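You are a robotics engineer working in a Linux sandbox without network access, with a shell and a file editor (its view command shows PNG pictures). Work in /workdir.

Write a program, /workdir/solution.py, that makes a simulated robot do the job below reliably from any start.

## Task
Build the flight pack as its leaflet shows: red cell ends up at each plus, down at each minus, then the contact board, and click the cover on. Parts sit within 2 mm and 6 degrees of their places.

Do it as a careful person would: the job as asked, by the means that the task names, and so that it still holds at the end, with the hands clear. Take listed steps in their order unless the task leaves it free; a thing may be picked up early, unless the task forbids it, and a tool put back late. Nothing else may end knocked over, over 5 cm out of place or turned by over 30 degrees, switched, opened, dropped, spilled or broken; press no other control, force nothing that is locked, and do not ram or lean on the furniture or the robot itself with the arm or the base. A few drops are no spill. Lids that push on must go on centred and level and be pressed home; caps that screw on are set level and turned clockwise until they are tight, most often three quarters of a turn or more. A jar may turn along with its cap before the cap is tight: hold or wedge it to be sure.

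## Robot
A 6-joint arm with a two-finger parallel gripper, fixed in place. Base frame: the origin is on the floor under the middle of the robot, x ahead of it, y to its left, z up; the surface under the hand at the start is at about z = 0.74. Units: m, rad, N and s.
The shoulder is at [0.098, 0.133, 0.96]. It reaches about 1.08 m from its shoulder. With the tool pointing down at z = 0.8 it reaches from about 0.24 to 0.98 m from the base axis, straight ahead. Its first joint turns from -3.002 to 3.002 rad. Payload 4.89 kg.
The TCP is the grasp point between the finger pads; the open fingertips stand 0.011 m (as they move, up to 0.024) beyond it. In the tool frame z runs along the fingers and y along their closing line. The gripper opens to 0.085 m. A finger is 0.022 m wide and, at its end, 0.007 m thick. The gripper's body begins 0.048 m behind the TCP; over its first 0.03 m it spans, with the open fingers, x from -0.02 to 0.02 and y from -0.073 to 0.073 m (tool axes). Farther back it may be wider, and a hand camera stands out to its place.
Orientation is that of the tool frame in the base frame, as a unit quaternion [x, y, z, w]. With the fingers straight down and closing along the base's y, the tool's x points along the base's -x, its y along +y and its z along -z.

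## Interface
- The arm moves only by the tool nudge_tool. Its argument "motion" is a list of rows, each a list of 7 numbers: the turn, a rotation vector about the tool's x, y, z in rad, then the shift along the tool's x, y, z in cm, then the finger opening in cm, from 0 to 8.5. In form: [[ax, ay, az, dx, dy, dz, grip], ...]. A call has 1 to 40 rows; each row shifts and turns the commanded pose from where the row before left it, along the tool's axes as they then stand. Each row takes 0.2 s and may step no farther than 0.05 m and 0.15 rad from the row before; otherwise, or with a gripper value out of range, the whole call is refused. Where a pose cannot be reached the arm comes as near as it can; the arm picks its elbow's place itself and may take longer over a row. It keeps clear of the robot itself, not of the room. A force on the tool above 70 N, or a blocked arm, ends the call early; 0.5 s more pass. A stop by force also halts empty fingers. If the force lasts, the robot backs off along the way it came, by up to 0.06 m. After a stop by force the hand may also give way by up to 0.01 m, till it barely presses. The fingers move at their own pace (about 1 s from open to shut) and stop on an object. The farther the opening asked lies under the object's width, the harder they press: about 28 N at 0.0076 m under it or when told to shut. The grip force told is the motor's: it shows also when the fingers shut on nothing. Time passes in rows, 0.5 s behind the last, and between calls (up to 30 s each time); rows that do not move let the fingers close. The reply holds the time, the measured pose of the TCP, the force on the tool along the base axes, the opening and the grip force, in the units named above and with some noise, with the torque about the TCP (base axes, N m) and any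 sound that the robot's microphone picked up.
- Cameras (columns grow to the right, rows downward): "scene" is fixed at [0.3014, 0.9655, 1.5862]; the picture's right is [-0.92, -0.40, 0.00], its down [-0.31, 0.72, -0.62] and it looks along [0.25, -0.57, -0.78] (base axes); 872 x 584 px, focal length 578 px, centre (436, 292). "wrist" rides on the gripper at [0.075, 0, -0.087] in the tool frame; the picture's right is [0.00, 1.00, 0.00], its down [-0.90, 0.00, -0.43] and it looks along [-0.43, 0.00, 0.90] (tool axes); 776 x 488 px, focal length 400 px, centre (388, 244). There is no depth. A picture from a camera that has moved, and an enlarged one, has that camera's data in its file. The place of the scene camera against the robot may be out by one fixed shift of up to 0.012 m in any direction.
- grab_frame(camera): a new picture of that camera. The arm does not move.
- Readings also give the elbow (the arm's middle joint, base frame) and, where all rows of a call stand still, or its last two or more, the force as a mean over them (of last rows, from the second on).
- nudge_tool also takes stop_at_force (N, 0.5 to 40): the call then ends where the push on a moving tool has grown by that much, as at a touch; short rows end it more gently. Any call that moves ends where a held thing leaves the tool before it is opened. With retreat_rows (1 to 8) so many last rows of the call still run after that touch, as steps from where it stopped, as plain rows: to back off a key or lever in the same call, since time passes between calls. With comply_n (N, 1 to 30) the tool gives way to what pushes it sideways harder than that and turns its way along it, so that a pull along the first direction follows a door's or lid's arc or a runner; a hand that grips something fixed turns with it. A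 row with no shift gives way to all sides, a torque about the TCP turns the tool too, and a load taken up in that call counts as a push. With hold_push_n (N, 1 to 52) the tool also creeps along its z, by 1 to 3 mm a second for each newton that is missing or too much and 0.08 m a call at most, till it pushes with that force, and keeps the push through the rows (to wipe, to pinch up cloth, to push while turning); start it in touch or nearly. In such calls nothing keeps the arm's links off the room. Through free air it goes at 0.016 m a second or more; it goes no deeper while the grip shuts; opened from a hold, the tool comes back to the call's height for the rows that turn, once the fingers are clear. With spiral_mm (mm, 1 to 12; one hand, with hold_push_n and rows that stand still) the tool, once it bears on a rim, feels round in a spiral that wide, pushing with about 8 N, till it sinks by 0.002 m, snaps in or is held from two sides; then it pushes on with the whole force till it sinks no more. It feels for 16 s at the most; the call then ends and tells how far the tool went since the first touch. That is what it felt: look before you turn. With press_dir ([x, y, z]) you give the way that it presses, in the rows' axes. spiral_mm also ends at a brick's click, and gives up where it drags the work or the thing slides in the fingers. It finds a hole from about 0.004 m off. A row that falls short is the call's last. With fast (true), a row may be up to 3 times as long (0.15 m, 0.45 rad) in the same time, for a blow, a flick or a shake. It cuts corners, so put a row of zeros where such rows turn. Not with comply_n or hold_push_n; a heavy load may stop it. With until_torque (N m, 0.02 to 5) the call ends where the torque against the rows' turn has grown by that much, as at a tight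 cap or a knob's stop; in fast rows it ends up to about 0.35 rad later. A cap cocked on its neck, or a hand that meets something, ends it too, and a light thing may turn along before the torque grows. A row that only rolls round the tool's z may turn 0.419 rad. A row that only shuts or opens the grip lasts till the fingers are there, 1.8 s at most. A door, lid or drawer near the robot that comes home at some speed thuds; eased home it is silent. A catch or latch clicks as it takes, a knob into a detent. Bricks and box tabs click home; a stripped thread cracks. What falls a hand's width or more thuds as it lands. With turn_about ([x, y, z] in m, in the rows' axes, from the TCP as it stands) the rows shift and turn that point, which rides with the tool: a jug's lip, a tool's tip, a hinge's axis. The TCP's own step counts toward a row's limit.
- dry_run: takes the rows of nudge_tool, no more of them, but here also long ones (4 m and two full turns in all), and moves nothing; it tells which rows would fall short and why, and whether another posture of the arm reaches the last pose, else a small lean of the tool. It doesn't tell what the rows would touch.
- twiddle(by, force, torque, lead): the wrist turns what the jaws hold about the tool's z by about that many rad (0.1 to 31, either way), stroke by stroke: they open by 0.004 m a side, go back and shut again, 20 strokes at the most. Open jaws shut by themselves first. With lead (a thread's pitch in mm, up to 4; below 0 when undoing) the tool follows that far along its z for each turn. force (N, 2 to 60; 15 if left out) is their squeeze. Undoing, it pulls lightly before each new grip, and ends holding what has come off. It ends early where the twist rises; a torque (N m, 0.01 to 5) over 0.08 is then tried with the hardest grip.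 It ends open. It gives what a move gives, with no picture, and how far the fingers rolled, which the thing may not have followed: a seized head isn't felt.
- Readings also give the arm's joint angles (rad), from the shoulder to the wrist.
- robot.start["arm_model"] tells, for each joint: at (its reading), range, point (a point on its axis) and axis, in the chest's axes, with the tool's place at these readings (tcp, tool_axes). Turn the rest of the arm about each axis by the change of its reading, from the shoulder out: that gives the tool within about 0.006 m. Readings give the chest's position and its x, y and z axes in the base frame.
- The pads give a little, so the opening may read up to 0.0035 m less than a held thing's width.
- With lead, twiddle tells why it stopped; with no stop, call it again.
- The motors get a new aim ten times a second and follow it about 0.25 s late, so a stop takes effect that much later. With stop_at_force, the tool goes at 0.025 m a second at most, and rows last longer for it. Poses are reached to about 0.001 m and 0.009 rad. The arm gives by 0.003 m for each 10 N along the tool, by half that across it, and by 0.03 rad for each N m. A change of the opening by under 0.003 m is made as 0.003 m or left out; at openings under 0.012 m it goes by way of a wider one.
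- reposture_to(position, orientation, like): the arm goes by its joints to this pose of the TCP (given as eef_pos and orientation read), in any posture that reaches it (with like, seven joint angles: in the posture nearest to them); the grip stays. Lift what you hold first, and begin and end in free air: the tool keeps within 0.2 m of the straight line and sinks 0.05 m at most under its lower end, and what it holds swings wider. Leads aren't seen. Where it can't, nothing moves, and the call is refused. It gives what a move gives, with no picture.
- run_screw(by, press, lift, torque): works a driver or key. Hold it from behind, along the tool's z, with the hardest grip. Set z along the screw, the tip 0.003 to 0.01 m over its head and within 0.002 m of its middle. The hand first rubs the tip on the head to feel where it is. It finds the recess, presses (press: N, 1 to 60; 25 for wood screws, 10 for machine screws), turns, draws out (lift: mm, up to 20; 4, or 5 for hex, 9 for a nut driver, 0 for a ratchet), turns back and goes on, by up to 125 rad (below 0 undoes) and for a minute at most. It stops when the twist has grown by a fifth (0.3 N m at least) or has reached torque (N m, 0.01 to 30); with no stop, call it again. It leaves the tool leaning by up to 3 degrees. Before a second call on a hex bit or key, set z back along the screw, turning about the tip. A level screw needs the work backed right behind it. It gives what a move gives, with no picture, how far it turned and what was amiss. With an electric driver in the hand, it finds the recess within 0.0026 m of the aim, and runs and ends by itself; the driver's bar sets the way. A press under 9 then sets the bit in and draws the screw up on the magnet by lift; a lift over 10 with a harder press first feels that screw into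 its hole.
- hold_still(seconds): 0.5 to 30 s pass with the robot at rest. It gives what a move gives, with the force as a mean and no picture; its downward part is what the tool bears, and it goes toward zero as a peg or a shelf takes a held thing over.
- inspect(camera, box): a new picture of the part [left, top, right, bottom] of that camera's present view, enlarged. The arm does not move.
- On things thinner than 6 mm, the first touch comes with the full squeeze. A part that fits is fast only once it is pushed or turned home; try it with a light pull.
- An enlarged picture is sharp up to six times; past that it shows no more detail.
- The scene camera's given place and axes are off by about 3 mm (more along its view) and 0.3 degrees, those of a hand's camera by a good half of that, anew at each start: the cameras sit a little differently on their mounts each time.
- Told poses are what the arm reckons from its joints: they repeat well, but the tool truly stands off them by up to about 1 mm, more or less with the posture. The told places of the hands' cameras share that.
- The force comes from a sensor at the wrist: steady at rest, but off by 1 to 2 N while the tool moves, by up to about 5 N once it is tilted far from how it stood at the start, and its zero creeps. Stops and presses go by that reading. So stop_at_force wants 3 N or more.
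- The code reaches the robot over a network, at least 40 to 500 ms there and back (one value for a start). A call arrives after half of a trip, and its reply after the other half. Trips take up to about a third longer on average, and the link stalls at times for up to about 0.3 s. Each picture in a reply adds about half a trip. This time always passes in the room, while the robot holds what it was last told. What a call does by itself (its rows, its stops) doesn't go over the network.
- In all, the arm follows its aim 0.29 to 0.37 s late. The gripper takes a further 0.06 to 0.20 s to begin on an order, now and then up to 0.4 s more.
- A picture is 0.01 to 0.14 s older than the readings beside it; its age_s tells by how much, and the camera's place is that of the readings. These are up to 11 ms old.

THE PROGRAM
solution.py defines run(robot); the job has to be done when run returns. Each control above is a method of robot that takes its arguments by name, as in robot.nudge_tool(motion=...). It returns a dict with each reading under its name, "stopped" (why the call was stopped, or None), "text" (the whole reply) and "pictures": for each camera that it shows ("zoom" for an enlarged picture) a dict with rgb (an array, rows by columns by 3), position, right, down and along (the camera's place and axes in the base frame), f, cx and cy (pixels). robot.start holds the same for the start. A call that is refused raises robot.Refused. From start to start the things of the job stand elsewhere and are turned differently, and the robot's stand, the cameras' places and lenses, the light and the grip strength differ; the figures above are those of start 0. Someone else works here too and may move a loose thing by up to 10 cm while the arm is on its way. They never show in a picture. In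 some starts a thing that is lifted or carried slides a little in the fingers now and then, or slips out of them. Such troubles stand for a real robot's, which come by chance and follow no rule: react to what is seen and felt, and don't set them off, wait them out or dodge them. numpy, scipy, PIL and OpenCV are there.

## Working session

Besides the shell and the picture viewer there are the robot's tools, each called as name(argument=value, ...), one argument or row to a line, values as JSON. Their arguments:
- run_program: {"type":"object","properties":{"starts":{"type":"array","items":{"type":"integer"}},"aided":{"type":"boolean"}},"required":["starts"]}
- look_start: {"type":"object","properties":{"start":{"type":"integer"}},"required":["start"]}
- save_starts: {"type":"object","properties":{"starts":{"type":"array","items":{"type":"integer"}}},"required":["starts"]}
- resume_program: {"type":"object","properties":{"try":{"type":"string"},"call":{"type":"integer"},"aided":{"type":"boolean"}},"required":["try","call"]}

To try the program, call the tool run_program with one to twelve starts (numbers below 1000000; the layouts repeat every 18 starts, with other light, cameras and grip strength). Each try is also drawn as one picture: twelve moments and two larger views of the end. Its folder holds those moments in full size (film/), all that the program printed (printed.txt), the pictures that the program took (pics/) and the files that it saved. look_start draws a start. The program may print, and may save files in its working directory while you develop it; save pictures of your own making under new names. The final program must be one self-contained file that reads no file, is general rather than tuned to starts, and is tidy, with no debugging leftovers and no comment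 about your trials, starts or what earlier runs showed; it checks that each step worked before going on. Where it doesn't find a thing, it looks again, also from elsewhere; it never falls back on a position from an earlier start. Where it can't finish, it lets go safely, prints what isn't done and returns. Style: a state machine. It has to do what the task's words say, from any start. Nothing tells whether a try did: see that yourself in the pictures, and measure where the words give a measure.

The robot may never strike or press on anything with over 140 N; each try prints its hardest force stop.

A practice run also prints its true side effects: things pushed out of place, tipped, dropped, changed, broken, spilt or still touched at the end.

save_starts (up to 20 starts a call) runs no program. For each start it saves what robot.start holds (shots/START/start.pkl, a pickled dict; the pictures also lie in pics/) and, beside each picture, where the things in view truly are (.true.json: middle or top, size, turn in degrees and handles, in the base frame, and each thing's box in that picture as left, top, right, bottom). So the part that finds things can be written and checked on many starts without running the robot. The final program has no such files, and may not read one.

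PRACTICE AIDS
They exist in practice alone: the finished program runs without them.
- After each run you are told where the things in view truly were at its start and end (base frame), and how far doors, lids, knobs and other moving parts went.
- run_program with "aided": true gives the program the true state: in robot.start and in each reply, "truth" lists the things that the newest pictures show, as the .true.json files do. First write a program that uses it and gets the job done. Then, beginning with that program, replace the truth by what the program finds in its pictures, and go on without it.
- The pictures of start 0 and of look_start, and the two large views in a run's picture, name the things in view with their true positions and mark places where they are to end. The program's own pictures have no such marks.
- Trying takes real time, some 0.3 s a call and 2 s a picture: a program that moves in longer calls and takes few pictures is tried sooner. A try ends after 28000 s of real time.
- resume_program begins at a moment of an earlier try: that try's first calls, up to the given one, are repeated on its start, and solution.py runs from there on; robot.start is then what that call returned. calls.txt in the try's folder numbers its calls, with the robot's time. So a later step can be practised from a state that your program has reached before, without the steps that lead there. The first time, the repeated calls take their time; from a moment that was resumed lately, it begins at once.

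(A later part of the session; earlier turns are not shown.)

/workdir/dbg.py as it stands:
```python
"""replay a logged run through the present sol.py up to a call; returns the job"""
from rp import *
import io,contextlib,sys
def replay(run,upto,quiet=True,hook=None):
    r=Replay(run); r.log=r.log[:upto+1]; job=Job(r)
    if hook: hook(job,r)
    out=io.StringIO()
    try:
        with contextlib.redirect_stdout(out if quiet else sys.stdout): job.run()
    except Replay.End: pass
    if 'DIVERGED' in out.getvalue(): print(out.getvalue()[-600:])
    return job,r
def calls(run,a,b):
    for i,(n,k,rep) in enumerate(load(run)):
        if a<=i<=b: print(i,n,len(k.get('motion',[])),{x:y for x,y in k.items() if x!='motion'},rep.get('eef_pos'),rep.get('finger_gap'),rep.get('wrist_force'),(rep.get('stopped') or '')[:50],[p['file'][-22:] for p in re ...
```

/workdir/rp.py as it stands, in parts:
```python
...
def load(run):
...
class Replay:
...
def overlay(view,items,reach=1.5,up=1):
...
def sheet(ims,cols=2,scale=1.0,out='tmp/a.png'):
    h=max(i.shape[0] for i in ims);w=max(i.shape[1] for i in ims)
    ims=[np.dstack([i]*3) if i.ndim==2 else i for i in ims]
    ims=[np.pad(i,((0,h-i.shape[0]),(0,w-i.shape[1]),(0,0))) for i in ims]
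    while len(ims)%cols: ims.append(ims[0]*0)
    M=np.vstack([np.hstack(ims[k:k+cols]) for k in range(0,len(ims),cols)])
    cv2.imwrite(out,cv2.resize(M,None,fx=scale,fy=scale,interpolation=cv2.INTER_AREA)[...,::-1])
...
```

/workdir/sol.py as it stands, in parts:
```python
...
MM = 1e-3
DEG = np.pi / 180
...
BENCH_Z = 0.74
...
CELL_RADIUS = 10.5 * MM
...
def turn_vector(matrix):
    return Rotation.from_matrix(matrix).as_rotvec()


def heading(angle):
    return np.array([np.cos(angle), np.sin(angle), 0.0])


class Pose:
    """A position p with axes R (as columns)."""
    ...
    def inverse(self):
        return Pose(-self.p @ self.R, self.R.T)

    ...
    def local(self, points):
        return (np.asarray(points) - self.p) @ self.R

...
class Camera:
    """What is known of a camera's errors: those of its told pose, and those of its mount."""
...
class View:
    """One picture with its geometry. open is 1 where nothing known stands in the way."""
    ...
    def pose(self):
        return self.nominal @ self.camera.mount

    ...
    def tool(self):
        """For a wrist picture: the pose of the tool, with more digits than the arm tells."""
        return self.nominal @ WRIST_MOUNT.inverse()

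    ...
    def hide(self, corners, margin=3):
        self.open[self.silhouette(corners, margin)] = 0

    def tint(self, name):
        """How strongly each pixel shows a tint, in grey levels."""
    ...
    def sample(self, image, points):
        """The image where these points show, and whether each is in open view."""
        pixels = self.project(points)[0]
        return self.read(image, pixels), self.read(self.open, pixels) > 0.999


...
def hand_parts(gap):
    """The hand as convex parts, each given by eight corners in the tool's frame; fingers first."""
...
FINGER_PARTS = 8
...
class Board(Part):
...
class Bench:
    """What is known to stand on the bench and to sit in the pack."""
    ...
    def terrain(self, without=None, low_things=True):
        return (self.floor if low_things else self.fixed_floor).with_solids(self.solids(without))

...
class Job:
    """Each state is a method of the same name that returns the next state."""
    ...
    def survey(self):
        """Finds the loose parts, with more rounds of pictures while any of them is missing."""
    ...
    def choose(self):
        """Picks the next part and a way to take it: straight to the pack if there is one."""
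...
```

run_program(
  starts=[20,21,22,26,27,29,30,31,32,33,43,52],
  aided=true,
)

```text
start 20: the program ran to its end; ended at 503 s after 244 calls; force stops 0; side effects: none; picture: runs/017_start20/film.png
truly, at the start (base frame, m): purple lithium cell middle [0.57, 0.745, 0.775], turned 68.0 degrees; purple lithium cell middle [0.562, 0.239, 0.775], turned -103.0 degrees; purple lithium cell middle [0.556, 0.578, 0.781], turned -7.0 degrees; purple lithium cell middle [0.549, 0.524, 0.781], turned -7.0 degrees; purple lithium cell middle [0.699, 0.608, 0.775], turned -66.0 degrees; purple lithium cell middle [0.609, 0.571, 0.781], turned -7.0 degrees; purple lithium cell middle [0.61, 0.251, 0.781], turned 0.0 degrees; purple lithium cell middle [0.664, 0.251, 0.781], turned 0.0 degrees; purple lithium cell middle [0.587, 0.447, 0.775], turned -92.0 degrees; purple lithium cell middle [0.745, 0.227, 0.775], turned 157.0 degrees; purple lithium cell middle [0.61, 0.143, 0.781], turned 0.0 degrees; purple lithium cell middle [0.664, 0.143, 0.781], turned 0.0 degrees; green contact board middle [0.83, 0.542, 0.764], turned 94.0 degrees; pack cover middle [0.834, 0.226, 0.767], turned -90.0 degrees; green cell stand middle [0.637, 0.197, 0.752], turned -90.0 degrees; cell case middle [0.697, 0.41, 0.782], turned -90.0 degrees
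truly, at the end (base frame, m): pack cover middle [0.697, 0.41, 0.807], turned -90.0 degrees; cell case middle [0.697, 0.41, 0.782], turned -90.0 degrees; contact board rest middle [0.813, 0.518, 0.748], turned -64.0 degrees; white cell stand middle [0.582, 0.575, 0.752], turned -97.0 degrees; green cell stand middle [0.637, 0.197, 0.752], turned -90.0 degrees; flight pack leaflet middle [1.037, 0.408, 0.873], turned -95.0 degrees; green signal plug middle [0.861, 0.062, 0.746], turned -90.0 degrees; green signal lead middle [0.752, 0.04, 0.743]
   [109 nudge_tool] stopped in row 4: the held thing left the tool; the commanded pose is now the measured one | None
CARRY: the cell is not in the fingers
   [240 nudge_tool] None | snap
The pack is built.

start 21: the program ran to its end; ended at 449 s after 223 calls; force stops 0; side effects: none; picture: runs/017_start21/film.png
truly, at the start (base frame, m): purple lithium cell middle [0.526, 0.642, 0.781], turned 88.0 degrees; purple lithium cell middle [0.487, 0.205, 0.775], turned 128.0 degrees; purple lithium cell middle [0.505, 0.561, 0.781], turned 13.0 degrees; purple lithium cell middle [0.517, 0.509, 0.781], turned 13.0 degrees; purple lithium cell middle [0.587, 0.683, 0.775], turned 67.0 degrees; purple lithium cell middle [0.696, 0.624, 0.775], turned 95.0 degrees; purple lithium cell middle [0.569, 0.162, 0.781], turned -3.0 degrees; purple lithium cell middle [0.623, 0.159, 0.781], turned -3.0 degrees; purple lithium cell middle [0.583, 0.543, 0.781], turned 163.0 degrees; purple lithium cell middle [0.621, 0.105, 0.781], turned -3.0 degrees; purple lithium cell middle [0.564, 0.054, 0.781], turned -3.0 degrees; purple lithium cell middle [0.618, 0.051, 0.781], turned -3.0 degrees; green contact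 board middle [0.77, 0.485, 0.764], turned -87.0 degrees; pack cover middle [0.742, 0.18, 0.767], turned -95.0 degrees; green cell stand middle [0.594, 0.107, 0.752], turned -93.0 degrees; cell case middle [0.647, 0.36, 0.782], turned -90.0 degrees
truly, at the end (base frame, m): pack cover middle [0.647, 0.36, 0.807], turned -90.0 degrees; cell case middle [0.647, 0.36, 0.782], turned -90.0 degrees; contact board rest middle [0.77, 0.485, 0.748], turned -87.0 degrees; flight pack leaflet middle [0.97, 0.283, 0.873], turned -106.0 degrees; white cell stand middle [0.532, 0.567, 0.752], turned -77.0 degrees; green cell stand middle [0.594, 0.107, 0.752], turned -93.0 degrees; green signal lead middle [0.702, -0.01, 0.743]; green signal plug middle [0.811, 0.012, 0.746], turned -90.0 degrees
   [219 nudge_tool] None | snap
The pack is built.

start 22: the program ran to its end; ended at 467 s after 222 calls; force stops 0; side effects: none; picture: runs/017_start22/film.png
truly, at the start (base frame, m): purple lithium cell middle [0.514, 0.472, 0.775], turned -28.0 degrees; purple lithium cell middle [0.546, 0.202, 0.775], turned -135.0 degrees; purple lithium cell middle [0.572, 0.48, 0.781], turned 0.0 degrees; purple lithium cell middle [0.571, 0.426, 0.781], turned 0.0 degrees; purple lithium cell middle [0.749, 0.578, 0.775], turned -145.0 degrees; purple lithium cell middle [0.626, 0.479, 0.781], turned 0.0 degrees; purple lithium cell middle [0.65, 0.159, 0.781], turned 5.0 degrees; purple lithium cell middle [0.704, 0.165, 0.781], turned 5.0 degrees; purple lithium cell middle [0.778, 0.504, 0.775], turned -146.0 degrees; purple lithium cell middle [0.686, 0.124, 0.781], turned 136.0 degrees; purple lithium cell middle [0.66, 0.052, 0.781], turned 5.0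 degrees; purple lithium cell middle [0.714, 0.057, 0.781], turned 5.0 degrees; green contact board middle [0.885, 0.339, 0.764], turned -92.0 degrees; pack cover middle [0.808, 0.145, 0.767], turned -92.0 degrees; green cell stand middle [0.682, 0.108, 0.752], turned -85.0 degrees; cell case middle [0.697, 0.31, 0.782], turned -90.0 degrees
truly, at the end (base frame, m): pack cover middle [0.697, 0.31, 0.807], turned -90.0 degrees; cell case middle [0.697, 0.31, 0.782], turned -90.0 degrees; contact board rest middle [0.864, 0.381, 0.748], turned -69.0 degrees; green cell stand middle [0.682, 0.108, 0.752], turned -85.0 degrees; white cell stand middle [0.599, 0.48, 0.752], turned -90.0 degrees; flight pack leaflet middle [1.031, 0.215, 0.873], turned -91.0 degrees; green signal plug middle [0.861, -0.038, 0.746], turned -90.0 degrees; green signal lead middle [0.752, -0.06, 0.743]
   [218 nudge_tool] None | snap
The pack is built.

start 26: the program ran to its end; ended at 452 s after 225 calls; force stops 0; side effects: none; picture: runs/017_start26/film.png
truly, at the start (base frame, m): purple lithium cell middle [0.432, 0.607, 0.775], turned 43.0 degrees; purple lithium cell middle [0.379, 0.019, 0.775], turned -136.0 degrees; purple lithium cell middle [0.417, 0.447, 0.781], turned 15.0 degrees; purple lithium cell middle [0.43, 0.395, 0.781], turned 15.0 degrees; purple lithium cell middle [0.689, 0.509, 0.775], turned 140.0 degrees; purple lithium cell middle [0.586, 0.486, 0.775], turned 153.0 degrees; purple lithium cell middle [0.46, 0.101, 0.781], turned 0.0 degrees; purple lithium cell middle [0.514, 0.101, 0.781], turned 0.0 degrees; purple lithium cell middle [0.547, 0.381, 0.775], turned -31.0 degrees; purple lithium cell middle [0.573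, 0.085, 0.775], turned -153.0 degrees; purple lithium cell middle [0.46, -0.007, 0.781], turned 0.0 degrees; purple lithium cell middle [0.514, -0.007, 0.781], turned 0.0 degrees; green contact board middle [0.651, 0.382, 0.764], turned 83.0 degrees; pack cover middle [0.65, 0.081, 0.767], turned -81.0 degrees; cell case middle [0.547, 0.26, 0.782], turned -90.0 degrees; green cell stand middle [0.487, 0.047, 0.752], turned -90.0 degrees
truly, at the end (base frame, m): pack cover middle [0.548, 0.26, 0.807], turned -90.0 degrees; cell case middle [0.548, 0.26, 0.782], turned -90.0 degrees; contact board rest middle [0.677, 0.374, 0.748], turned -93.0 degrees; green cell stand middle [0.487, 0.047, 0.752], turned -90.0 degrees; white cell stand middle [0.443, 0.454, 0.752], turned -75.0 degrees; flight pack leaflet middle [0.895, 0.265, 0.873], turned -79.0 degrees; green signal plug middle [0.711, -0.088, 0.746], turned -90.0 degrees; green signal lead middle [0.602, -0.11, 0.743]
   [221 nudge_tool] None | snap
The pack is built.

start 27: the program ran to its end; ended at 521 s after 234 calls; force stops 0; side effects: none; picture: runs/017_start27/film.png
truly, at the start (base frame, m): purple lithium cell middle [0.485, 0.575, 0.775], turned -123.0 degrees; purple lithium cell middle [0.485, 0.172, 0.775], turned 118.0 degrees; purple lithium cell middle [0.559, 0.623, 0.781], turned -1.0 degrees; purple lithium cell middle [0.558, 0.569, 0.781], turned -1.0 degrees; purple lithium cell middle [0.673, 0.665, 0.75], turned -92.0 degrees; purple lithium cell middle [0.73, 0.619, 0.775], turned 153.0 degrees; purple lithium cell middle [0.622, 0.247, 0.781], turned -31.0 degrees; purple lithium cell middle [0.668, 0.219, 0.781], turned -31.0 degrees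; purple lithium cell middle [0.532, 0.415, 0.775], turned -33.0 degrees; purple lithium cell middle [0.64, 0.173, 0.781], turned -31.0 degrees; purple lithium cell middle [0.566, 0.155, 0.781], turned -31.0 degrees; purple lithium cell middle [0.612, 0.127, 0.781], turned -31.0 degrees; green contact board middle [0.813, 0.474, 0.764], turned -74.0 degrees; pack cover middle [0.803, 0.263, 0.767], turned -73.0 degrees; green cell stand middle [0.617, 0.187, 0.752], turned -121.0 degrees; green signal lead middle [0.702, 0.04, 0.743]
truly, at the end (base frame, m): pack cover middle [0.648, 0.411, 0.807], turned -90.0 degrees; cell case middle [0.648, 0.411, 0.782], turned -90.0 degrees; contact board rest middle [0.787, 0.435, 0.748], turned -87.0 degrees; white cell stand middle [0.586, 0.622, 0.752], turned -91.0 degrees; green cell stand middle [0.617, 0.187, 0.752], turned -121.0 degrees; flight pack leaflet middle [0.989, 0.46, 0.873], turned -88.0 degrees; green signal plug middle [0.811, 0.062, 0.746], turned -90.0 degrees; green signal lead middle [0.702, 0.04, 0.743]
   [230 nudge_tool] None | snap
The pack is built.

start 29: the program ran to its end; ended at 557 s after 246 calls; force stops 0; side effects: none; picture: runs/017_start29/film.png
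truly, at the start (base frame, m): purple lithium cell middle [0.711, 0.701, 0.775], turned 133.0 degrees; purple lithium cell middle [0.539, 0.305, 0.775], turned 139.0 degrees; purple lithium cell middle [0.524, 0.606, 0.781], turned 0.0 degrees; purple lithium cell middle [0.524, 0.552, 0.781], turned 0.0 degrees; purple lithium cell middle [0.597, 0.729, 0.775], turned 37.0 degrees; purple lithium cell middle [0.699, 0.64, 0.775], turned 17.0 degrees; purple lithium cell middle [0.562, 0.238, 0.781], turned -1.0 degrees; purple lithium cell middle [0.616, 0.237, 0.781], turned -1.0 degrees; purple lithium cell middle [0.684, 0.549, 0.775], turned 173.0 degrees; purple lithium cell middle [0.726, 0.274, 0.775], turned -69.0 degrees; purple lithium cell middle [0.561, 0.13, 0.781], turned -1.0 degrees; purple lithium cell middle [0.615, 0.129, 0.781], turned -1.0 degrees; green contact board middle [0.778, 0.454, 0.758], turned 65.0 degrees; pack cover middle [0.793, 0.243, 0.767], turned -90.0 degrees
truly, at the end (base frame, m): pack cover middle [0.648, 0.41, 0.807], turned -90.0 degrees; cell case middle [0.648, 0.41, 0.782], turned -90.0 degrees; contact board rest middle [0.749, 0.532, 0.748], turned -90.0 degrees; flight pack leaflet middle [0.96, 0.437, 0.873], turned -93.0 degrees; white cell stand middle [0.551, 0.606, 0.752], turned -90.0 degrees; green cell stand middle [0.589, 0.183, 0.752], turned -91.0 degrees; green signal plug middle [0.811, 0.062, 0.746], turned -90.0 degrees; green signal lead middle [0.702, 0.04, 0.743]
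GRASP: the fingers met something on the way to the cover
   [242 nudge_tool] None | snap
The pack is built.

start 30: the program ran to its end; ended at 429 s after 221 calls; force stops 0; side effects: none; picture: runs/017_start30/film.png
truly, at the start (base frame, m): purple lithium cell middle [0.459, 0.748, 0.775], turned -55.0 degrees; purple lithium cell middle [0.454, 0.345, 0.775], turned 65.0 degrees; purple lithium cell middle [0.473, 0.566, 0.781], turned 1.0 degrees; purple lithium cell middle [0.474, 0.512, 0.781], turned 1.0 degrees; purple lithium cell middle [0.54, 0.71, 0.775], turned -61.0 degrees; purple lithium cell middle [0.625, 0.739, 0.775], turned -97.0 degrees; purple lithium cell middle [0.581, 0.257, 0.781], turned -29.0 degrees; purple lithium cell middle [0.628, 0.231, 0.781], turned -29.0 degrees; purple lithium cell middle [0.594, 0.625, 0.775], turned 134.0 degrees; purple lithium cell middle [0.627, 0.191, 0.781], turned 67.0 degrees; purple lithium cell middle [0.528, 0.162, 0.781], turned -29.0 degrees; purple lithium cell middle [0.575, 0.136, 0.781], turned -29.0 degrees; green contact board middle [0.721, 0.556, 0.759], turned -80.0 degrees; pack cover middle [0.714, 0.334, 0.767], turned 84.0 degrees; green cell stand middle [0.578, 0.197, 0.752], turned -119.0 degrees; cell case middle [0.597, 0.41, 0.782], turned -90.0 degrees
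truly, at the end (base frame, m): pack cover middle [0.597, 0.41, 0.807], turned -90.0 degrees; cell case middle [0.597, 0.41, 0.782], turned -90.0 degrees; contact board rest middle [0.681, 0.535, 0.748], turned -85.0 degrees; white cell stand middle [0.5, 0.566, 0.752], turned -89.0 degrees; green cell stand middle [0.578, 0.197, 0.752], turned -119.0 degrees; flight pack leaflet middle [0.915, 0.381, 0.873], turned -93.0 degrees; green signal plug middle [0.761, 0.062, 0.746], turned -90.0 degrees; green signal lead middle [0.652, 0.04, 0.743]
   [217 nudge_tool] None | snap
The pack is built.

start 31: the program ran to its end; ended at 625 s after 256 calls; force stops 0; side effects: none; picture: runs/017_start31/film.png
truly, at the start (base frame, m): purple lithium cell middle [0.657, 0.69, 0.775], turned -67.0 degrees; purple lithium cell middle [0.588, 0.319, 0.775], turned 124.0 degrees; purple lithium cell middle [0.614, 0.553, 0.781], turned 4.0 degrees; purple lithium cell middle [0.618, 0.499, 0.781], turned 4.0 degrees; purple lithium cell middle [0.636, 0.667, 0.75], turned 6.0 degrees; purple lithium cell middle [0.755, 0.649, 0.775], turned -112.0 degrees; purple lithium cell middle [0.685, 0.272, 0.781], turned -18.0 degrees; purple lithium cell middle [0.737, 0.255, 0.781], turned -18.0 degrees; purple lithium cell middle [0.749, 0.573, 0.775], turned 14.0 degrees; purple lithium cell middle [0.72, 0.204, 0.781], turned -18.0 degrees; purple lithium cell middle [0.652, 0.169, 0.781], turned -18.0 degrees; purple lithium cell middle [0.704, 0.153, 0.781], turned -18.0 degrees; green contact board middle [0.841, 0.518, 0.764], turned -101.0 degrees; pack cover middle [0.862, 0.28, 0.767], turned -80.0 degrees; green cell stand middle [0.694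, 0.212, 0.752], turned -108.0 degrees; green signal lead middle [0.802, 0.04, 0.743]
truly, at the end (base frame, m): purple lithium cell middle [0.735, 0.422, 0.779], turned -67.0 degrees; purple lithium cell middle [0.734, 0.47, 0.779], turned 124.0 degrees; purple lithium cell middle [0.759, 0.398, 0.779], turned 14.0 degrees; purple lithium cell middle [0.735, 0.397, 0.779], turned 4.0 degrees; purple lithium cell middle [0.735, 0.373, 0.779], turned 94.0 degrees; purple lithium cell middle [0.759, 0.422, 0.779], turned -90.0 degrees; purple lithium cell middle [0.734, 0.447, 0.779], turned -17.0 degrees; purple lithium cell middle [0.758, 0.446, 0.779], turned -5.0 degrees; purple lithium cell middle [0.799, 0.546, 0.75], turned -178.0 degrees; purple lithium cell middle [0.758, 0.471, 0.779], turned -12.0 degrees; purple lithium cell middle [0.652, 0.169, 0.781], turned -18.0 degrees; purple lithium cell middle [0.704, 0.153, 0.781], turned -18.0 degrees; green contact board middle [0.846, 0.517, 0.764], turned -103.0 degrees; pack cover middle [0.862, 0.28, 0.767], turned -80.0 degrees; green signal lead middle [0.802, 0.04, 0.743]; green signal plug middle [0.911, 0.062, 0.746], turned -90.0 degrees
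LOOK_CLOSELY: something has come to stand near the cell
   [109 nudge_tool] stopped in row 6: the held thing left the tool; the commanded pose is now the measured one | None
CARRY: the cell is not in the fingers
MEASURE: the cell can't be made out in the fingers
   [235 nudge_tool] stopped in row 5: the held thing left the tool; the commanded pose is now the measured one | None
CARRY: the cell is not in the fingers
No cell was found that the hand can take.
Not done: 3 of the cells, the contact board, the cover.

start 32: the program ran to its end; ended at 594 s after 263 calls; force stops 0; side effects: none; picture: runs/017_start32/film.png
truly, at the start (base frame, m): purple lithium cell middle [0.605, 0.665, 0.775], turned 14.0 degrees; purple lithium cell middle [0.462, 0.205, 0.775], turned 161.0 degrees; purple lithium cell middle [0.463, 0.596, 0.781], turned -9.0 degrees; purple lithium cell middle [0.455, 0.542, 0.781], turned -9.0 degrees; purple lithium cell middle [0.661, 0.707, 0.775], turned -158.0 degrees; purple lithium cell middle [0.609, 0.568, 0.775], turned -3.0 degrees; purple lithium cell middle [0.536, 0.233, 0.781], turned 9.0 degrees; purple lithium cell middle [0.59, 0.242, 0.781], turned 9.0 degrees; purple lithium cell middle [0.502, 0.47, 0.775], turned -10.0 degrees; purple lithium cell middle [0.653, 0.213, 0.75], turned 101.0 degrees; purple lithium cell middle [0.554, 0.126, 0.781], turned 9.0 degrees; purple lithium cell middle [0.607, 0.135, 0.781], turned 9.0 degrees; green contact board middle [0.728, 0.534, 0.764], turned -105.0 degrees; pack cover middle [0.732, 0.296, 0.767], turned -92.0 degrees; white cell stand middle [0.49, 0.591, 0.752], turned -99.0 degrees
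truly, at the end (base frame, m): pack cover middle [0.597, 0.41, 0.807], turned -90.0 degrees; cell case middle [0.597, 0.41, 0.782], turned -90.0 degrees; contact board rest middle [0.728, 0.534, 0.748], turned -105.0 degrees; flight pack leaflet middle [0.913, 0.414, 0.873], turned -85.0 degrees; white cell stand middle [0.49, 0.591, 0.752], turned -99.0 degrees; green cell stand middle [0.572, 0.184, 0.752], turned -81.0 degrees; green signal plug middle [0.761, 0.062, 0.746], turned -90.0 degrees; green signal lead middle [0.652, 0.04, 0.743]
GRASP: the cell is not in the fingers
   [259 nudge_tool] None | snap
The pack is built.

start 33: the program ran to its end; ended at 493 s after 240 calls; force stops 0; side effects: none; picture: runs/017_start33/film.png
truly, at the start (base frame, m): purple lithium cell middle [0.429, 0.603, 0.781], turned -34.0 degrees; purple lithium cell middle [0.526, -0.02, 0.775], turned 12.0 degrees; purple lithium cell middle [0.451, 0.53, 0.781], turned 3.0 degrees; purple lithium cell middle [0.454, 0.476, 0.781], turned 3.0 degrees; purple lithium cell middle [0.538, 0.649, 0.75], turned -19.0 degrees; purple lithium cell middle [0.538, 0.417, 0.775], turned 2.0 degrees; purple lithium cell middle [0.51, 0.151, 0.781], turned 0.0 degrees; purple lithium cell middle [0.564, 0.151, 0.781], turned 0.0 degrees; purple lithium cell middle [0.634, 0.477, 0.775], turned -32.0 degrees; purple lithium cell middle [0.508, 0.206, 0.775], turned 172.0 degrees; purple lithium cell middle [0.51, 0.043, 0.781], turned 0.0 degrees; purple lithium cell middle [0.564, 0.043, 0.781], turned 0.0 degrees; green contact board middle [0.702, 0.435, 0.764], turned -90.0 degrees; pack cover middle [0.686, 0.211, 0.767], turned -97.0 degrees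; green cell stand middle [0.537, 0.097, 0.752], turned -90.0 degrees; cell case middle [0.597, 0.31, 0.782], turned -90.0 degrees
truly, at the end (base frame, m): pack cover middle [0.597, 0.31, 0.807], turned -90.0 degrees; cell case middle [0.597, 0.31, 0.782], turned -90.0 degrees; contact board rest middle [0.702, 0.435, 0.748], turned -90.0 degrees; flight pack leaflet middle [0.899, 0.368, 0.873], turned -74.0 degrees; green cell stand middle [0.537, 0.097, 0.752], turned -90.0 degrees; white cell stand middle [0.478, 0.532, 0.752], turned -87.0 degrees; green signal plug middle [0.761, -0.038, 0.746], turned -90.0 degrees; green signal lead middle [0.652, -0.06, 0.743]
   [236 nudge_tool] None | snap
The pack is built.

start 43: the program ran to its end; ended at 563 s after 258 calls; force stops 0; side effects: none; picture: runs/017_start43/film.png
truly, at the start (base frame, m): purple lithium cell middle [0.658, 0.644, 0.751], turned -71.0 degrees; purple lithium cell middle [0.558, 0.034, 0.775], turned 125.0 degrees; purple lithium cell middle [0.47, 0.562, 0.781], turned 10.0 degrees; purple lithium cell middle [0.48, 0.508, 0.781], turned 10.0 degrees; purple lithium cell middle [0.644, 0.609, 0.775], turned 3.0 degrees; purple lithium cell middle [0.573, 0.626, 0.75], turned -89.0 degrees; purple lithium cell middle [0.469, 0.275, 0.781], turned 2.0 degrees; purple lithium cell middle [0.523, 0.277, 0.781], turned 2.0 degrees; purple lithium cell middle [0.601, 0.52, 0.775], turned 148.0 degrees; purple lithium cell middle [0.525, 0.223, 0.781], turned 2.0 degrees; purple lithium cell middle [0.473, 0.167, 0.781], turned 2.0 degrees; purple lithium cell middle [0.527, 0.169, 0.781], turned 2.0 degrees; green contact board middle [0.707, 0.438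, 0.764], turned 84.0 degrees; pack cover middle [0.697, 0.202, 0.767], turned -87.0 degrees; green cell stand middle [0.498, 0.222, 0.752], turned -88.0 degrees; cell case middle [0.597, 0.36, 0.782], turned -90.0 degrees
truly, at the end (base frame, m): pack cover middle [0.598, 0.36, 0.807], turned -90.0 degrees; cell case middle [0.598, 0.36, 0.782], turned -90.0 degrees; contact board rest middle [0.678, 0.482, 0.748], turned -88.0 degrees; green cell stand middle [0.498, 0.222, 0.752], turned -88.0 degrees; flight pack leaflet middle [0.881, 0.471, 0.873], turned -91.0 degrees; white cell stand middle [0.497, 0.566, 0.752], turned -80.0 degrees; green signal plug middle [0.761, 0.012, 0.746], turned -90.0 degrees; green signal lead middle [0.652, -0.01, 0.743]
   [254 nudge_tool] None | snap
The pack is built.

start 52: the program ran to its end; ended at 566 s after 253 calls; force stops 0; side effects: none; picture: runs/017_start52/film.png
truly, at the start (base frame, m): purple lithium cell middle [0.532, 0.726, 0.781], turned 3.0 degrees; purple lithium cell middle [0.498, 0.299, 0.775], turned -178.0 degrees; purple lithium cell middle [0.535, 0.672, 0.781], turned 3.0 degrees; purple lithium cell middle [0.538, 0.618, 0.781], turned 3.0 degrees; purple lithium cell middle [0.701, 0.663, 0.764], turned 64.0 degrees; purple lithium cell middle [0.651, 0.693, 0.751], turned 119.0 degrees; purple lithium cell middle [0.56, 0.301, 0.781], turned 0.0 degrees; purple lithium cell middle [0.614, 0.301, 0.781], turned 0.0 degrees; purple lithium cell middle [0.594, 0.509, 0.775], turned 81.0 degrees; purple lithium cell middle [0.662, 0.279, 0.775], turned 110.0 degrees; purple lithium cell middle [0.56, 0.193, 0.781], turned 0.0 degrees; purple lithium cell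 middle [0.614, 0.193, 0.781], turned 0.0 degrees; green contact board middle [0.732, 0.599, 0.764], turned 84.0 degrees; pack cover middle [0.744, 0.329, 0.767], turned -100.0 degrees; yellow signal lead middle [0.702, 0.0, 0.743]; green signal lead middle [0.702, 0.09, 0.743]
truly, at the end (base frame, m): pack cover middle [0.648, 0.46, 0.807], turned -90.0 degrees; cell case middle [0.648, 0.46, 0.782], turned -90.0 degrees; contact board rest middle [0.751, 0.624, 0.748], turned -89.0 degrees; flight pack leaflet middle [0.935, 0.49, 0.873], turned -100.0 degrees; green cell stand middle [0.587, 0.247, 0.752], turned -90.0 degrees; white cell stand middle [0.562, 0.674, 0.752], turned -87.0 degrees; green signal plug middle [0.811, 0.112, 0.746], turned -90.0 degrees; green signal lead middle [0.702, 0.09, 0.743]
   [249 nudge_tool] None | snap
The pack is built.
```

```bash
cd /workdir; python3 chk.py 017; grep -n -B3 -A12 "MEASURE:" runs/017_start31/notes.txt | cut -c1-220; tail -5 runs/017_start31/notes.txt | cut -c1-200; grep -B2 -A4 "met something" runs/017_start29/notes.txt | cut -c1-200
```

```text
017_start20 ++--++--++-- ([0.0, 0.0, 40.0], -90.0, 0) ([0.0, 0.0, 25.0], -90.0, 0) maxerr [0.6 0.8 2.5] held 0.743 close 0.708 spir 0 surveys 2 The pack is built.
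017_start21 ++--++--++-- ([0.0, -1.0, 40.0], -90.0, 0) ([0.0, 0.0, 25.0], -90.0, 0) maxerr [0.7 0.8 2.7] held 0.758 close 0.688 spir 0 surveys 1 The pack is built.
017_start22 ++--++--++-- ([0.0, 0.0, 40.0], -90.0, 0) ([0.0, 0.0, 25.0], -90.0, 0) maxerr [1.  0.9 2.6] held 0.614 close 0.646 spir 0 surveys 1 The pack is built.
017_start26 ++--++--++-- ([0.0, 0.0, 40.0], -90.0, 0) ([0.0, 0.0, 25.0], -90.0, 0) maxerr [0.9 0.9 2.4] held 0.647 close 0.625 spir 0 surveys 1 The pack is built.
017_start27 ++--++--++-- ([0.0, 0.0, 40.0], -90.0, 0) ([0.0, 0.0, 25.0], -90.0, 0) maxerr [1.2 1.1 2.6] held 0.676 close 0.646 spir 0 surveys 1 The pack is built.
017_start29 ++--++--++-- ([-1.0, 0.0, 40.0], -90.0, 0) ([0.0, 0.0, 25.0], -90.0, 0) maxerr [0.8 1.2 2.3] held 0.614 close 0.75 spir 0 surveys 2 The pack is built.
017_start30 ++--++--++-- ([0.0, -1.0, 40.0], -90.0, 0) ([0.0, 0.0, 25.0], -90.0, 0) maxerr [1.5 1.2 2.6] held 0.628 close 0.625 spir 0 surveys 1 The pack is built.
017_start31 None None ([115.0, -130.0, -15.0], -80.0, 0) maxerr [1.4 1.7 2. ] held 0.432 close 0.712 spir 0 surveys 5 Not done: 3 of the c
017_start32 ++--++--++-- ([1.0, -1.0, 40.0], -90.0, 0) ([0.0, 0.0, 25.0], -90.0, 0) maxerr [1.7 1.2 2.7] held 0.667 close 0.667 spir 0 surveys 2 The pack is built.
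017_start33 ++--++--++-- ([1.0, 0.0, 40.0], -90.0, 0) ([0.0, 0.0, 25.0], -90.0, 0) maxerr [0.7 0.7 2.6] held 0.647 close 0.646 spir 0 surveys 1 The pack is built.
017_start43 ++--++--++-- ([-1.0, 0.0, 40.0], -90.0, 0) ([0.0, 0.0, 25.0], -90.0, 0) maxerr [1.1 1.1 2.5] held 0.528 close 0.727 spir 0 surveys 1 The pack is built.
017_start52 ++--++--++-- ([0.0, 0.0, 40.0], -90.0, 0) ([0.0, 0.0, 25.0], -90.0, 0) maxerr [1.6 2.  2.2] held 0.639 close 0.667 spir 0 surveys 1 The pack is built.
29-survey 8 2 True True
30-#129 PLAN cell 4 True True [0.655 0.69  0.777] [0. 0. 1.] 0.287 0.0 [ 0.     0.208 -0.978]
31-  close 0.909 [ 0.699 -0.631 -0.142] <err [-1.4 -1.   1.6] tilt 0.0 0> grip 20.9 [ 1.1 -0.1  1.9]
32:<err [-0.7 -0.2  1.1] tilt 1.1 1>   held 0.432 [-0.096  0.007 -0.813] [-0.1 -1.2 -0. ] MEASURE: the cell can't be made out in the fingers
33-<err [-0.7 -0.2  1.1] tilt 0.9 1>   held 0.5 [-0.19   0.127 -0.677] [ 0.267 -0.945  0.   ] hover [-0.3  0.3 49.8] lowered 0.899 1.0 [ 0.7 -1.2  0.5]
34-case [746.7 410.7] 5
35-#144 PLAN cell 5 True True [0.755 0.649 0.776] [0. 0. 1.] 1.1 0.023 [ 0.089  0.33  -0.94 ]
36-  close 0.864 [ 0.123 -0.188 -0.113] <err [-0.3  0.2  0.5] tilt 0.0 0> grip 20.9 [ 0.8 -1.2  1.6]
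37-<err [ 0.  -0.2 -0.2] tilt 0.6 1>   held 0.644 [-0.2  0.1 -2.3] [ 0.457 -0.268  0.   ] hover [-0.3  0.3 49.9] lowered 20.1 19.1 [-0.3 -1.   0.1]
38-case [746.4 410.7] 6
39-#158 PLAN cell 6 True True [0.617 0.5   0.783] [-0. -0. -1.] 0.001 0.0 [ 0.  0. -1.]
40-  close 0.75 [ 0.247 -0.678 -0.136] <err [-0.7  0.1  1.7] tilt 180.0 180> grip 20.9 [ 0.1 -0.6  2.2]
41-<err [-0.7 -0.1  1.4] tilt 179.6 180>   held 0.647 [0.12  0.096 0.795] [-0.346  0.118  0.   ] hover [-0.2 -0.  50.2] lowered 1.2 1.0 [ 0.  -0.7  0.9]
42-case [746.3 410.6] 7
43-#172 PLAN cell 7 True True [0.613 0.554 0.783] [-0. -0. -1.] 0.317 0.021 [ 0.  0. -1.]
44-  close 0.875 [ 0.31  -0.735 -0.115] <err [-0.5 -0.2  2. ] tilt 180.0 180> grip 20.9 [-0.4 -0.8  1.5]
CARRY: the cell is not in the fingers
case [746.4 410.3] 9
survey 3 1 True True
No cell was found that the hand can take.
Not done: 3 of the cells, the contact board, the cover.
contact board 0.968 [ 0.168 -0.108 -0.78 ] [ 0.982 -0.147  0.119]
#202 PLAN cover None True True [0.793 0.243 0.794] [ 0.009 -0.002  1.   ] 0.001 0.0 [-0.009  0.002 -1.   ]
  close 0.988 [0.046 0.182 0.134] <err [-0.1 -0.1  0.1] tilt 0.2 0> GRASP: the fingers met something on the way to the cover
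contact board 0.938 [ 0.065 -0.064 -0.74 ] [1.  0.1 0.2]
survey 0 0 False True
#226 PLAN cover None True True [0.763 0.3   0.794] [ 0.011 -0.     1.   ] 0.001 0.0 [-0.011  0.    -1.   ]
  close 0.98 [-0.031  0.019  0.381] <err [ 0.2 -0.1  0.4] tilt 0.1 0> grip 58.0 [ 0.2 -1.1  1.3]
```

View /workdir/runs/017_start31/film.png

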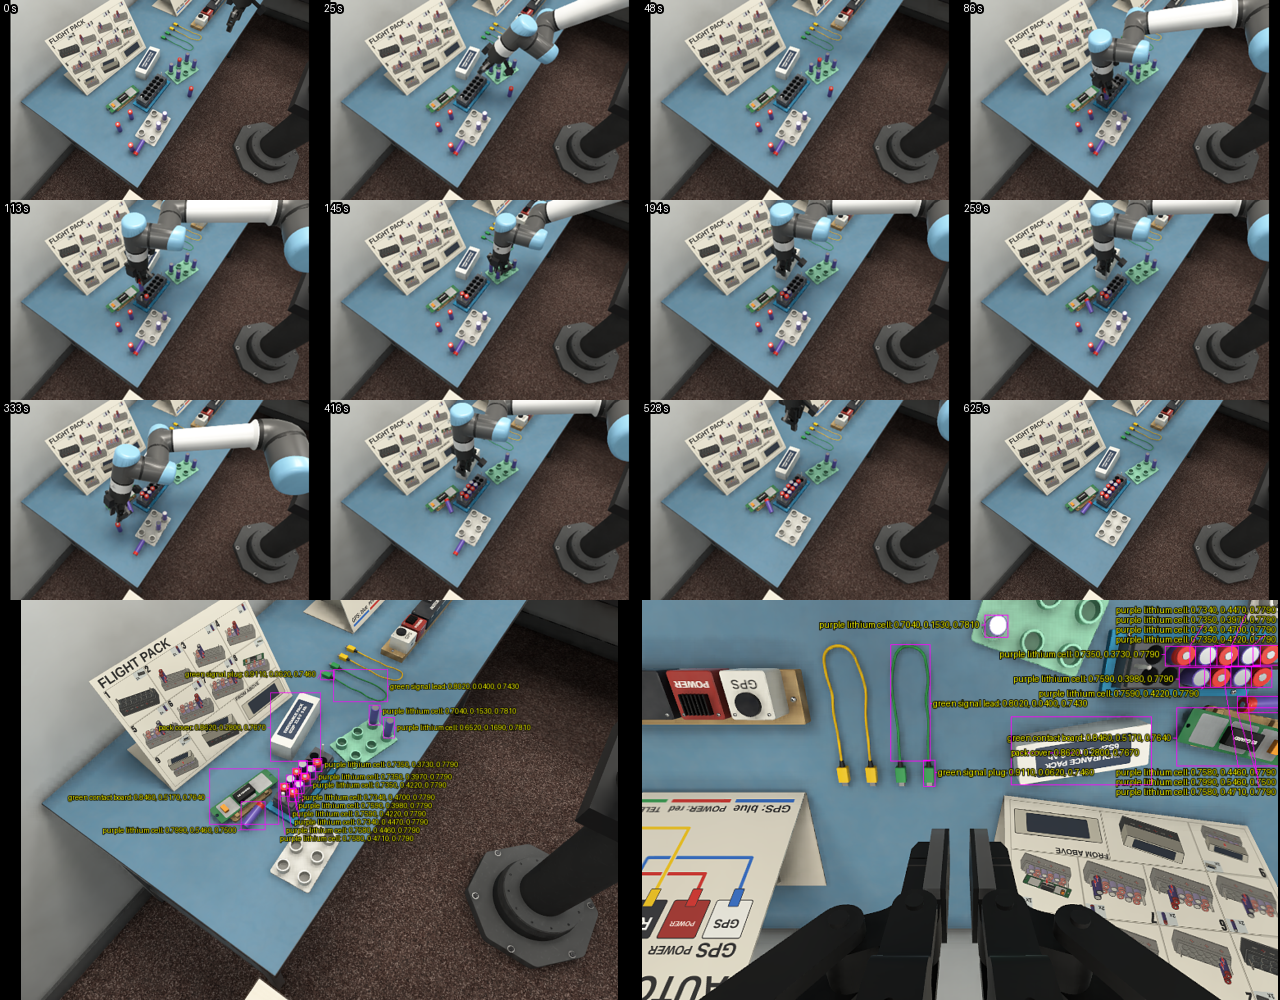

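```bash
cd /workdir && cat >> dbg.py <<'EOF'
def events(run): return pickle.load(open('runs/%s/events.pkl'%run,'rb'))
def view_at(log,i,mount,shift,turn_):
    cam=Camera(); cam.mount=Pose(*mount); cam.told_shift=shift; cam.told_turn=turn_
    pic=list(log[i][2]['pictures'].values())[0]; v=View(pic,cam)
    gap=next(log[k][2]['finger_gap'] for k in range(i,-1,-1) if log[k][2].get('finger_gap') is not None)
    for c in hand_parts(gap)[:FINGER_PARTS]: v.hide(v.tool.world(c),int(v.focal*0.015))
    v.truth=log[i][2].get('truth'); return v
def world(run,k=-1):
    """a Job with the bench as of survey k of a run"""
    log=load(run); e=[e for e in events(run) if e[0]=='survey'][k]
    _,a,b,case,seated,inp,mount,sh,tu=e
    views=[view_at(log,i,mount,sh,tu) for i in range(a,b) if log[i][2]['pictures']]
    job=Job(Replay(run)); bench=job.bench=Bench(Pose(*case)); bench.seated=dict(seated)
    if inp: bench.in_pack=[Board(bench.case@Board.in_pack)]
    it=iter(views); job.look_at=lambda *a,**k: next(it)
    try: job.survey()
    except StopIteration: print('needs more views')
    return job,views
def show_terrain(job,out='tmp/a.png',scale=1.2):
    h=job.bench.terrain().heights; im=cv2.applyColorMap(np.clip((h-BENCH_Z)/0.09*255,0,255).astype(np.uint8),cv2.COLORMAP_TURBO)
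    cv2.imwrite(out,cv2.resize(im[::-1,::-1],None,fx=scale,fy=scale,interpolation=cv2.INTER_NEAREST))
EOF
cat > t12.py <<'EOF'
from dbg import *
job,views=world(sys.argv[1],int(sys.argv[2]))
for p in job.bench.loose: print(p.name,p.pose.p.round(3),p.pose.R[:,2].round(2))
show_terrain(job,'tmp/b.png',0.78)
b=cv2.imread('tmp/b.png')[...,::-1]
sheet([views[int(sys.argv[3])].rgb.astype(np.uint8),b],2)
print(job.choose())
EOF
time python3 t12.py 017_start31 -1 4
```

```text
survey 3 1 True True
cell [0.703 0.154 0.783] [-0. -0. -1.]
cell [0.652 0.17  0.782] [-0. -0. -1.]
cell [0.799 0.547 0.75 ] [ 0.03 -1.    0.  ]
contact board [0.846 0.518 0.759] [0.01 0.   1.  ]
cover [0.862 0.281 0.794] [ 0.02 -0.    1.  ]
No cell was found that the hand can take.
State.FINISH
real	0m27.781s
user	0m26.947s
sys	0m0.469s
```

View /workdir/tmp/a.png

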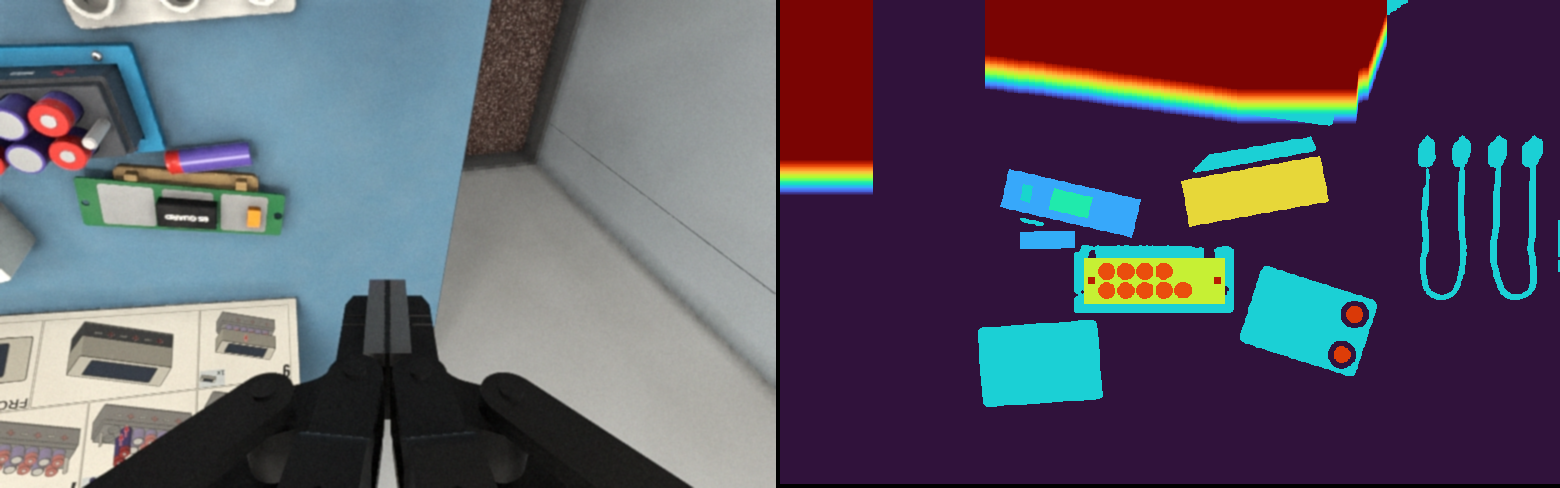

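```bash
cd /workdir && cat > t13.py <<'EOF'
from dbg import *
import os
def helds(pats,kinds=('Cell',)):
    for d in sorted(sum([glob.glob('runs/%s*'%a) for a in pats],[])):
        run=d[5:]
        if not os.path.exists(d+'/events.pkl'): continue
        log=load(run)
        for e in events(run):
            if e[0]=='held' and e[2] in kinds: yield run,log,e
if __name__=='__main__':
    L=sorted(helds(sys.argv[1:]),key=lambda x:x[2][5])
    ims=[];seen={}
    for run,log,e in L:
        if seen.get(run,0)>=2: continue
        seen[run]=seen.get(run,0)+1
        v=view_at(log,e[1],*e[6:]); print(run,e[1],round(e[5],2),v.rgb.shape,round(v.focal))
        im=overlay(v,[(cell_outline,Pose(*e[4]))],1,1); ims.append(cv2.resize(im,None,fx=480/im.shape[0],fy=480/im.shape[0]))
        if len(ims)==8: break
    sheet(ims,4,1)
EOF
python3 t13.py 016 017
```

```text
017_start31 135 0.43 (488, 776, 3) 642
017_start31 137 0.5 (488, 776, 3) 642
016_start7 191 0.53 (488, 776, 3) 573
017_start43 156 0.53 (488, 776, 3) 573
016_start6 151 0.56 (488, 776, 3) 620
016_start17 153 0.58 (488, 776, 3) 622
016_start16 154 0.58 (488, 776, 3) 573
017_start43 212 0.59 (488, 776, 3) 702
```

View /workdir/tmp/a.png

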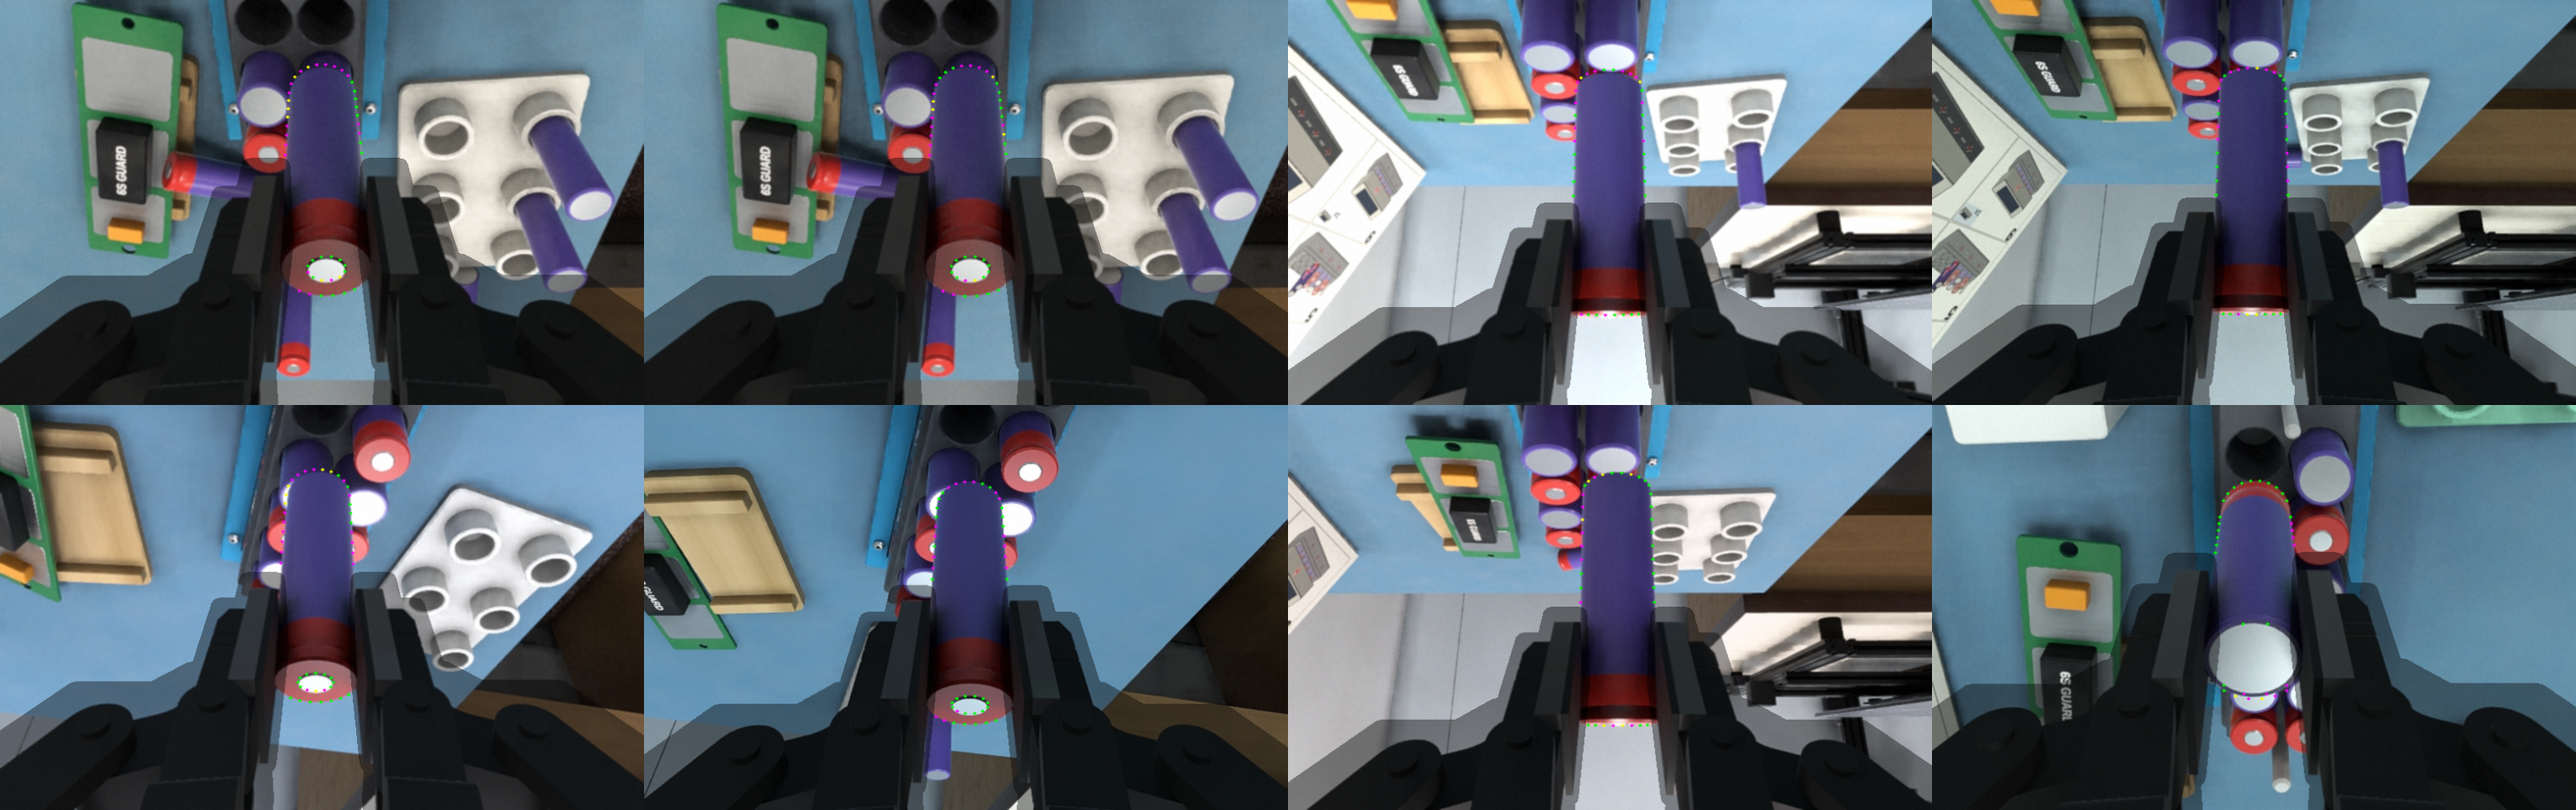

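```bash
cd /workdir && cat > t14.py <<'EOF'
from t13 import *
prof=[];zs=np.arange(18,34,0.25)*MM
for run,log,e in helds(['016','017'],('Cell','Board','Cover')):
    v=view_at(log,e[1],*e[6:]) ; pose=Pose(*e[4]); g=v.tool@Pose(*e[3]).inverse()
    d=v.tool.local(pose.p)-v.tool.local(g.p); a=turn_vector(v.tool.R.T@pose.R@g.R.T@v.tool.R)/DEG
    if np.linalg.norm(d)>2.5*MM or np.abs(a).max()>2.5: print(run,e[1],e[2],round(e[5],2),(d/MM).round(1),a.round(1))
    if e[2]=='Cell' and e[5]>0.75:
        eye=pose.local(v.pose.p); az=np.arctan2(eye[1],eye[0])
        pts=CELL_RADIUS*heading(az)+zs[:,None]*Z
        r,ok=v.sample(v.tint('red'),pose.world(pts))
        if ok.all(): 
            k=np.argmax(np.gradient(r)); prof.append((zs[k]/MM,pose.R[2,2]>0,r[k-8:k+8:15].round()))
p=np.array([(a,b) for a,b,c in prof]); print(len(p),[np.percentile(p[p[:,1]==u,0],[10,50,90]) for u in (0,1)],prof[:4])
EOF
python3 t14.py
```

```text
016_start16 247 Board 0.87 [-1.1  0.5  4.8] [-0.1  0.5 -0.1]
016_start6 193 Board 0.85 [-0.2 -0.2  1.2] [-0.1 -5.3  0.1]
016_start7 295 Board 0.76 [-0.5  0.   4. ] [-0.1 -2.1 -0.1]
017_start26 31 Cell 0.91 [ 0.5 -0.3  3.2] [ 0.1  0.6 -0. ]
017_start27 155 Cell 0.97 [0.6 0.  3.8] [-0.  -0.2 -0.1]
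170 [array([22.75, 23.  , 23.25]), array([23.5 , 23.75, 24.  ])] [(np.float64(23.5), np.True_, array([-45., 136.], dtype=float32)), (np.float64(24.0), np.True_, array([-45., 138.], dtype=float32)), (np.float64(22.75), np.False_, array([-42., 117.], dtype=float32)), (np.float64(24.0), np.True_, array([-43., 128.], dtype=float32))]
```

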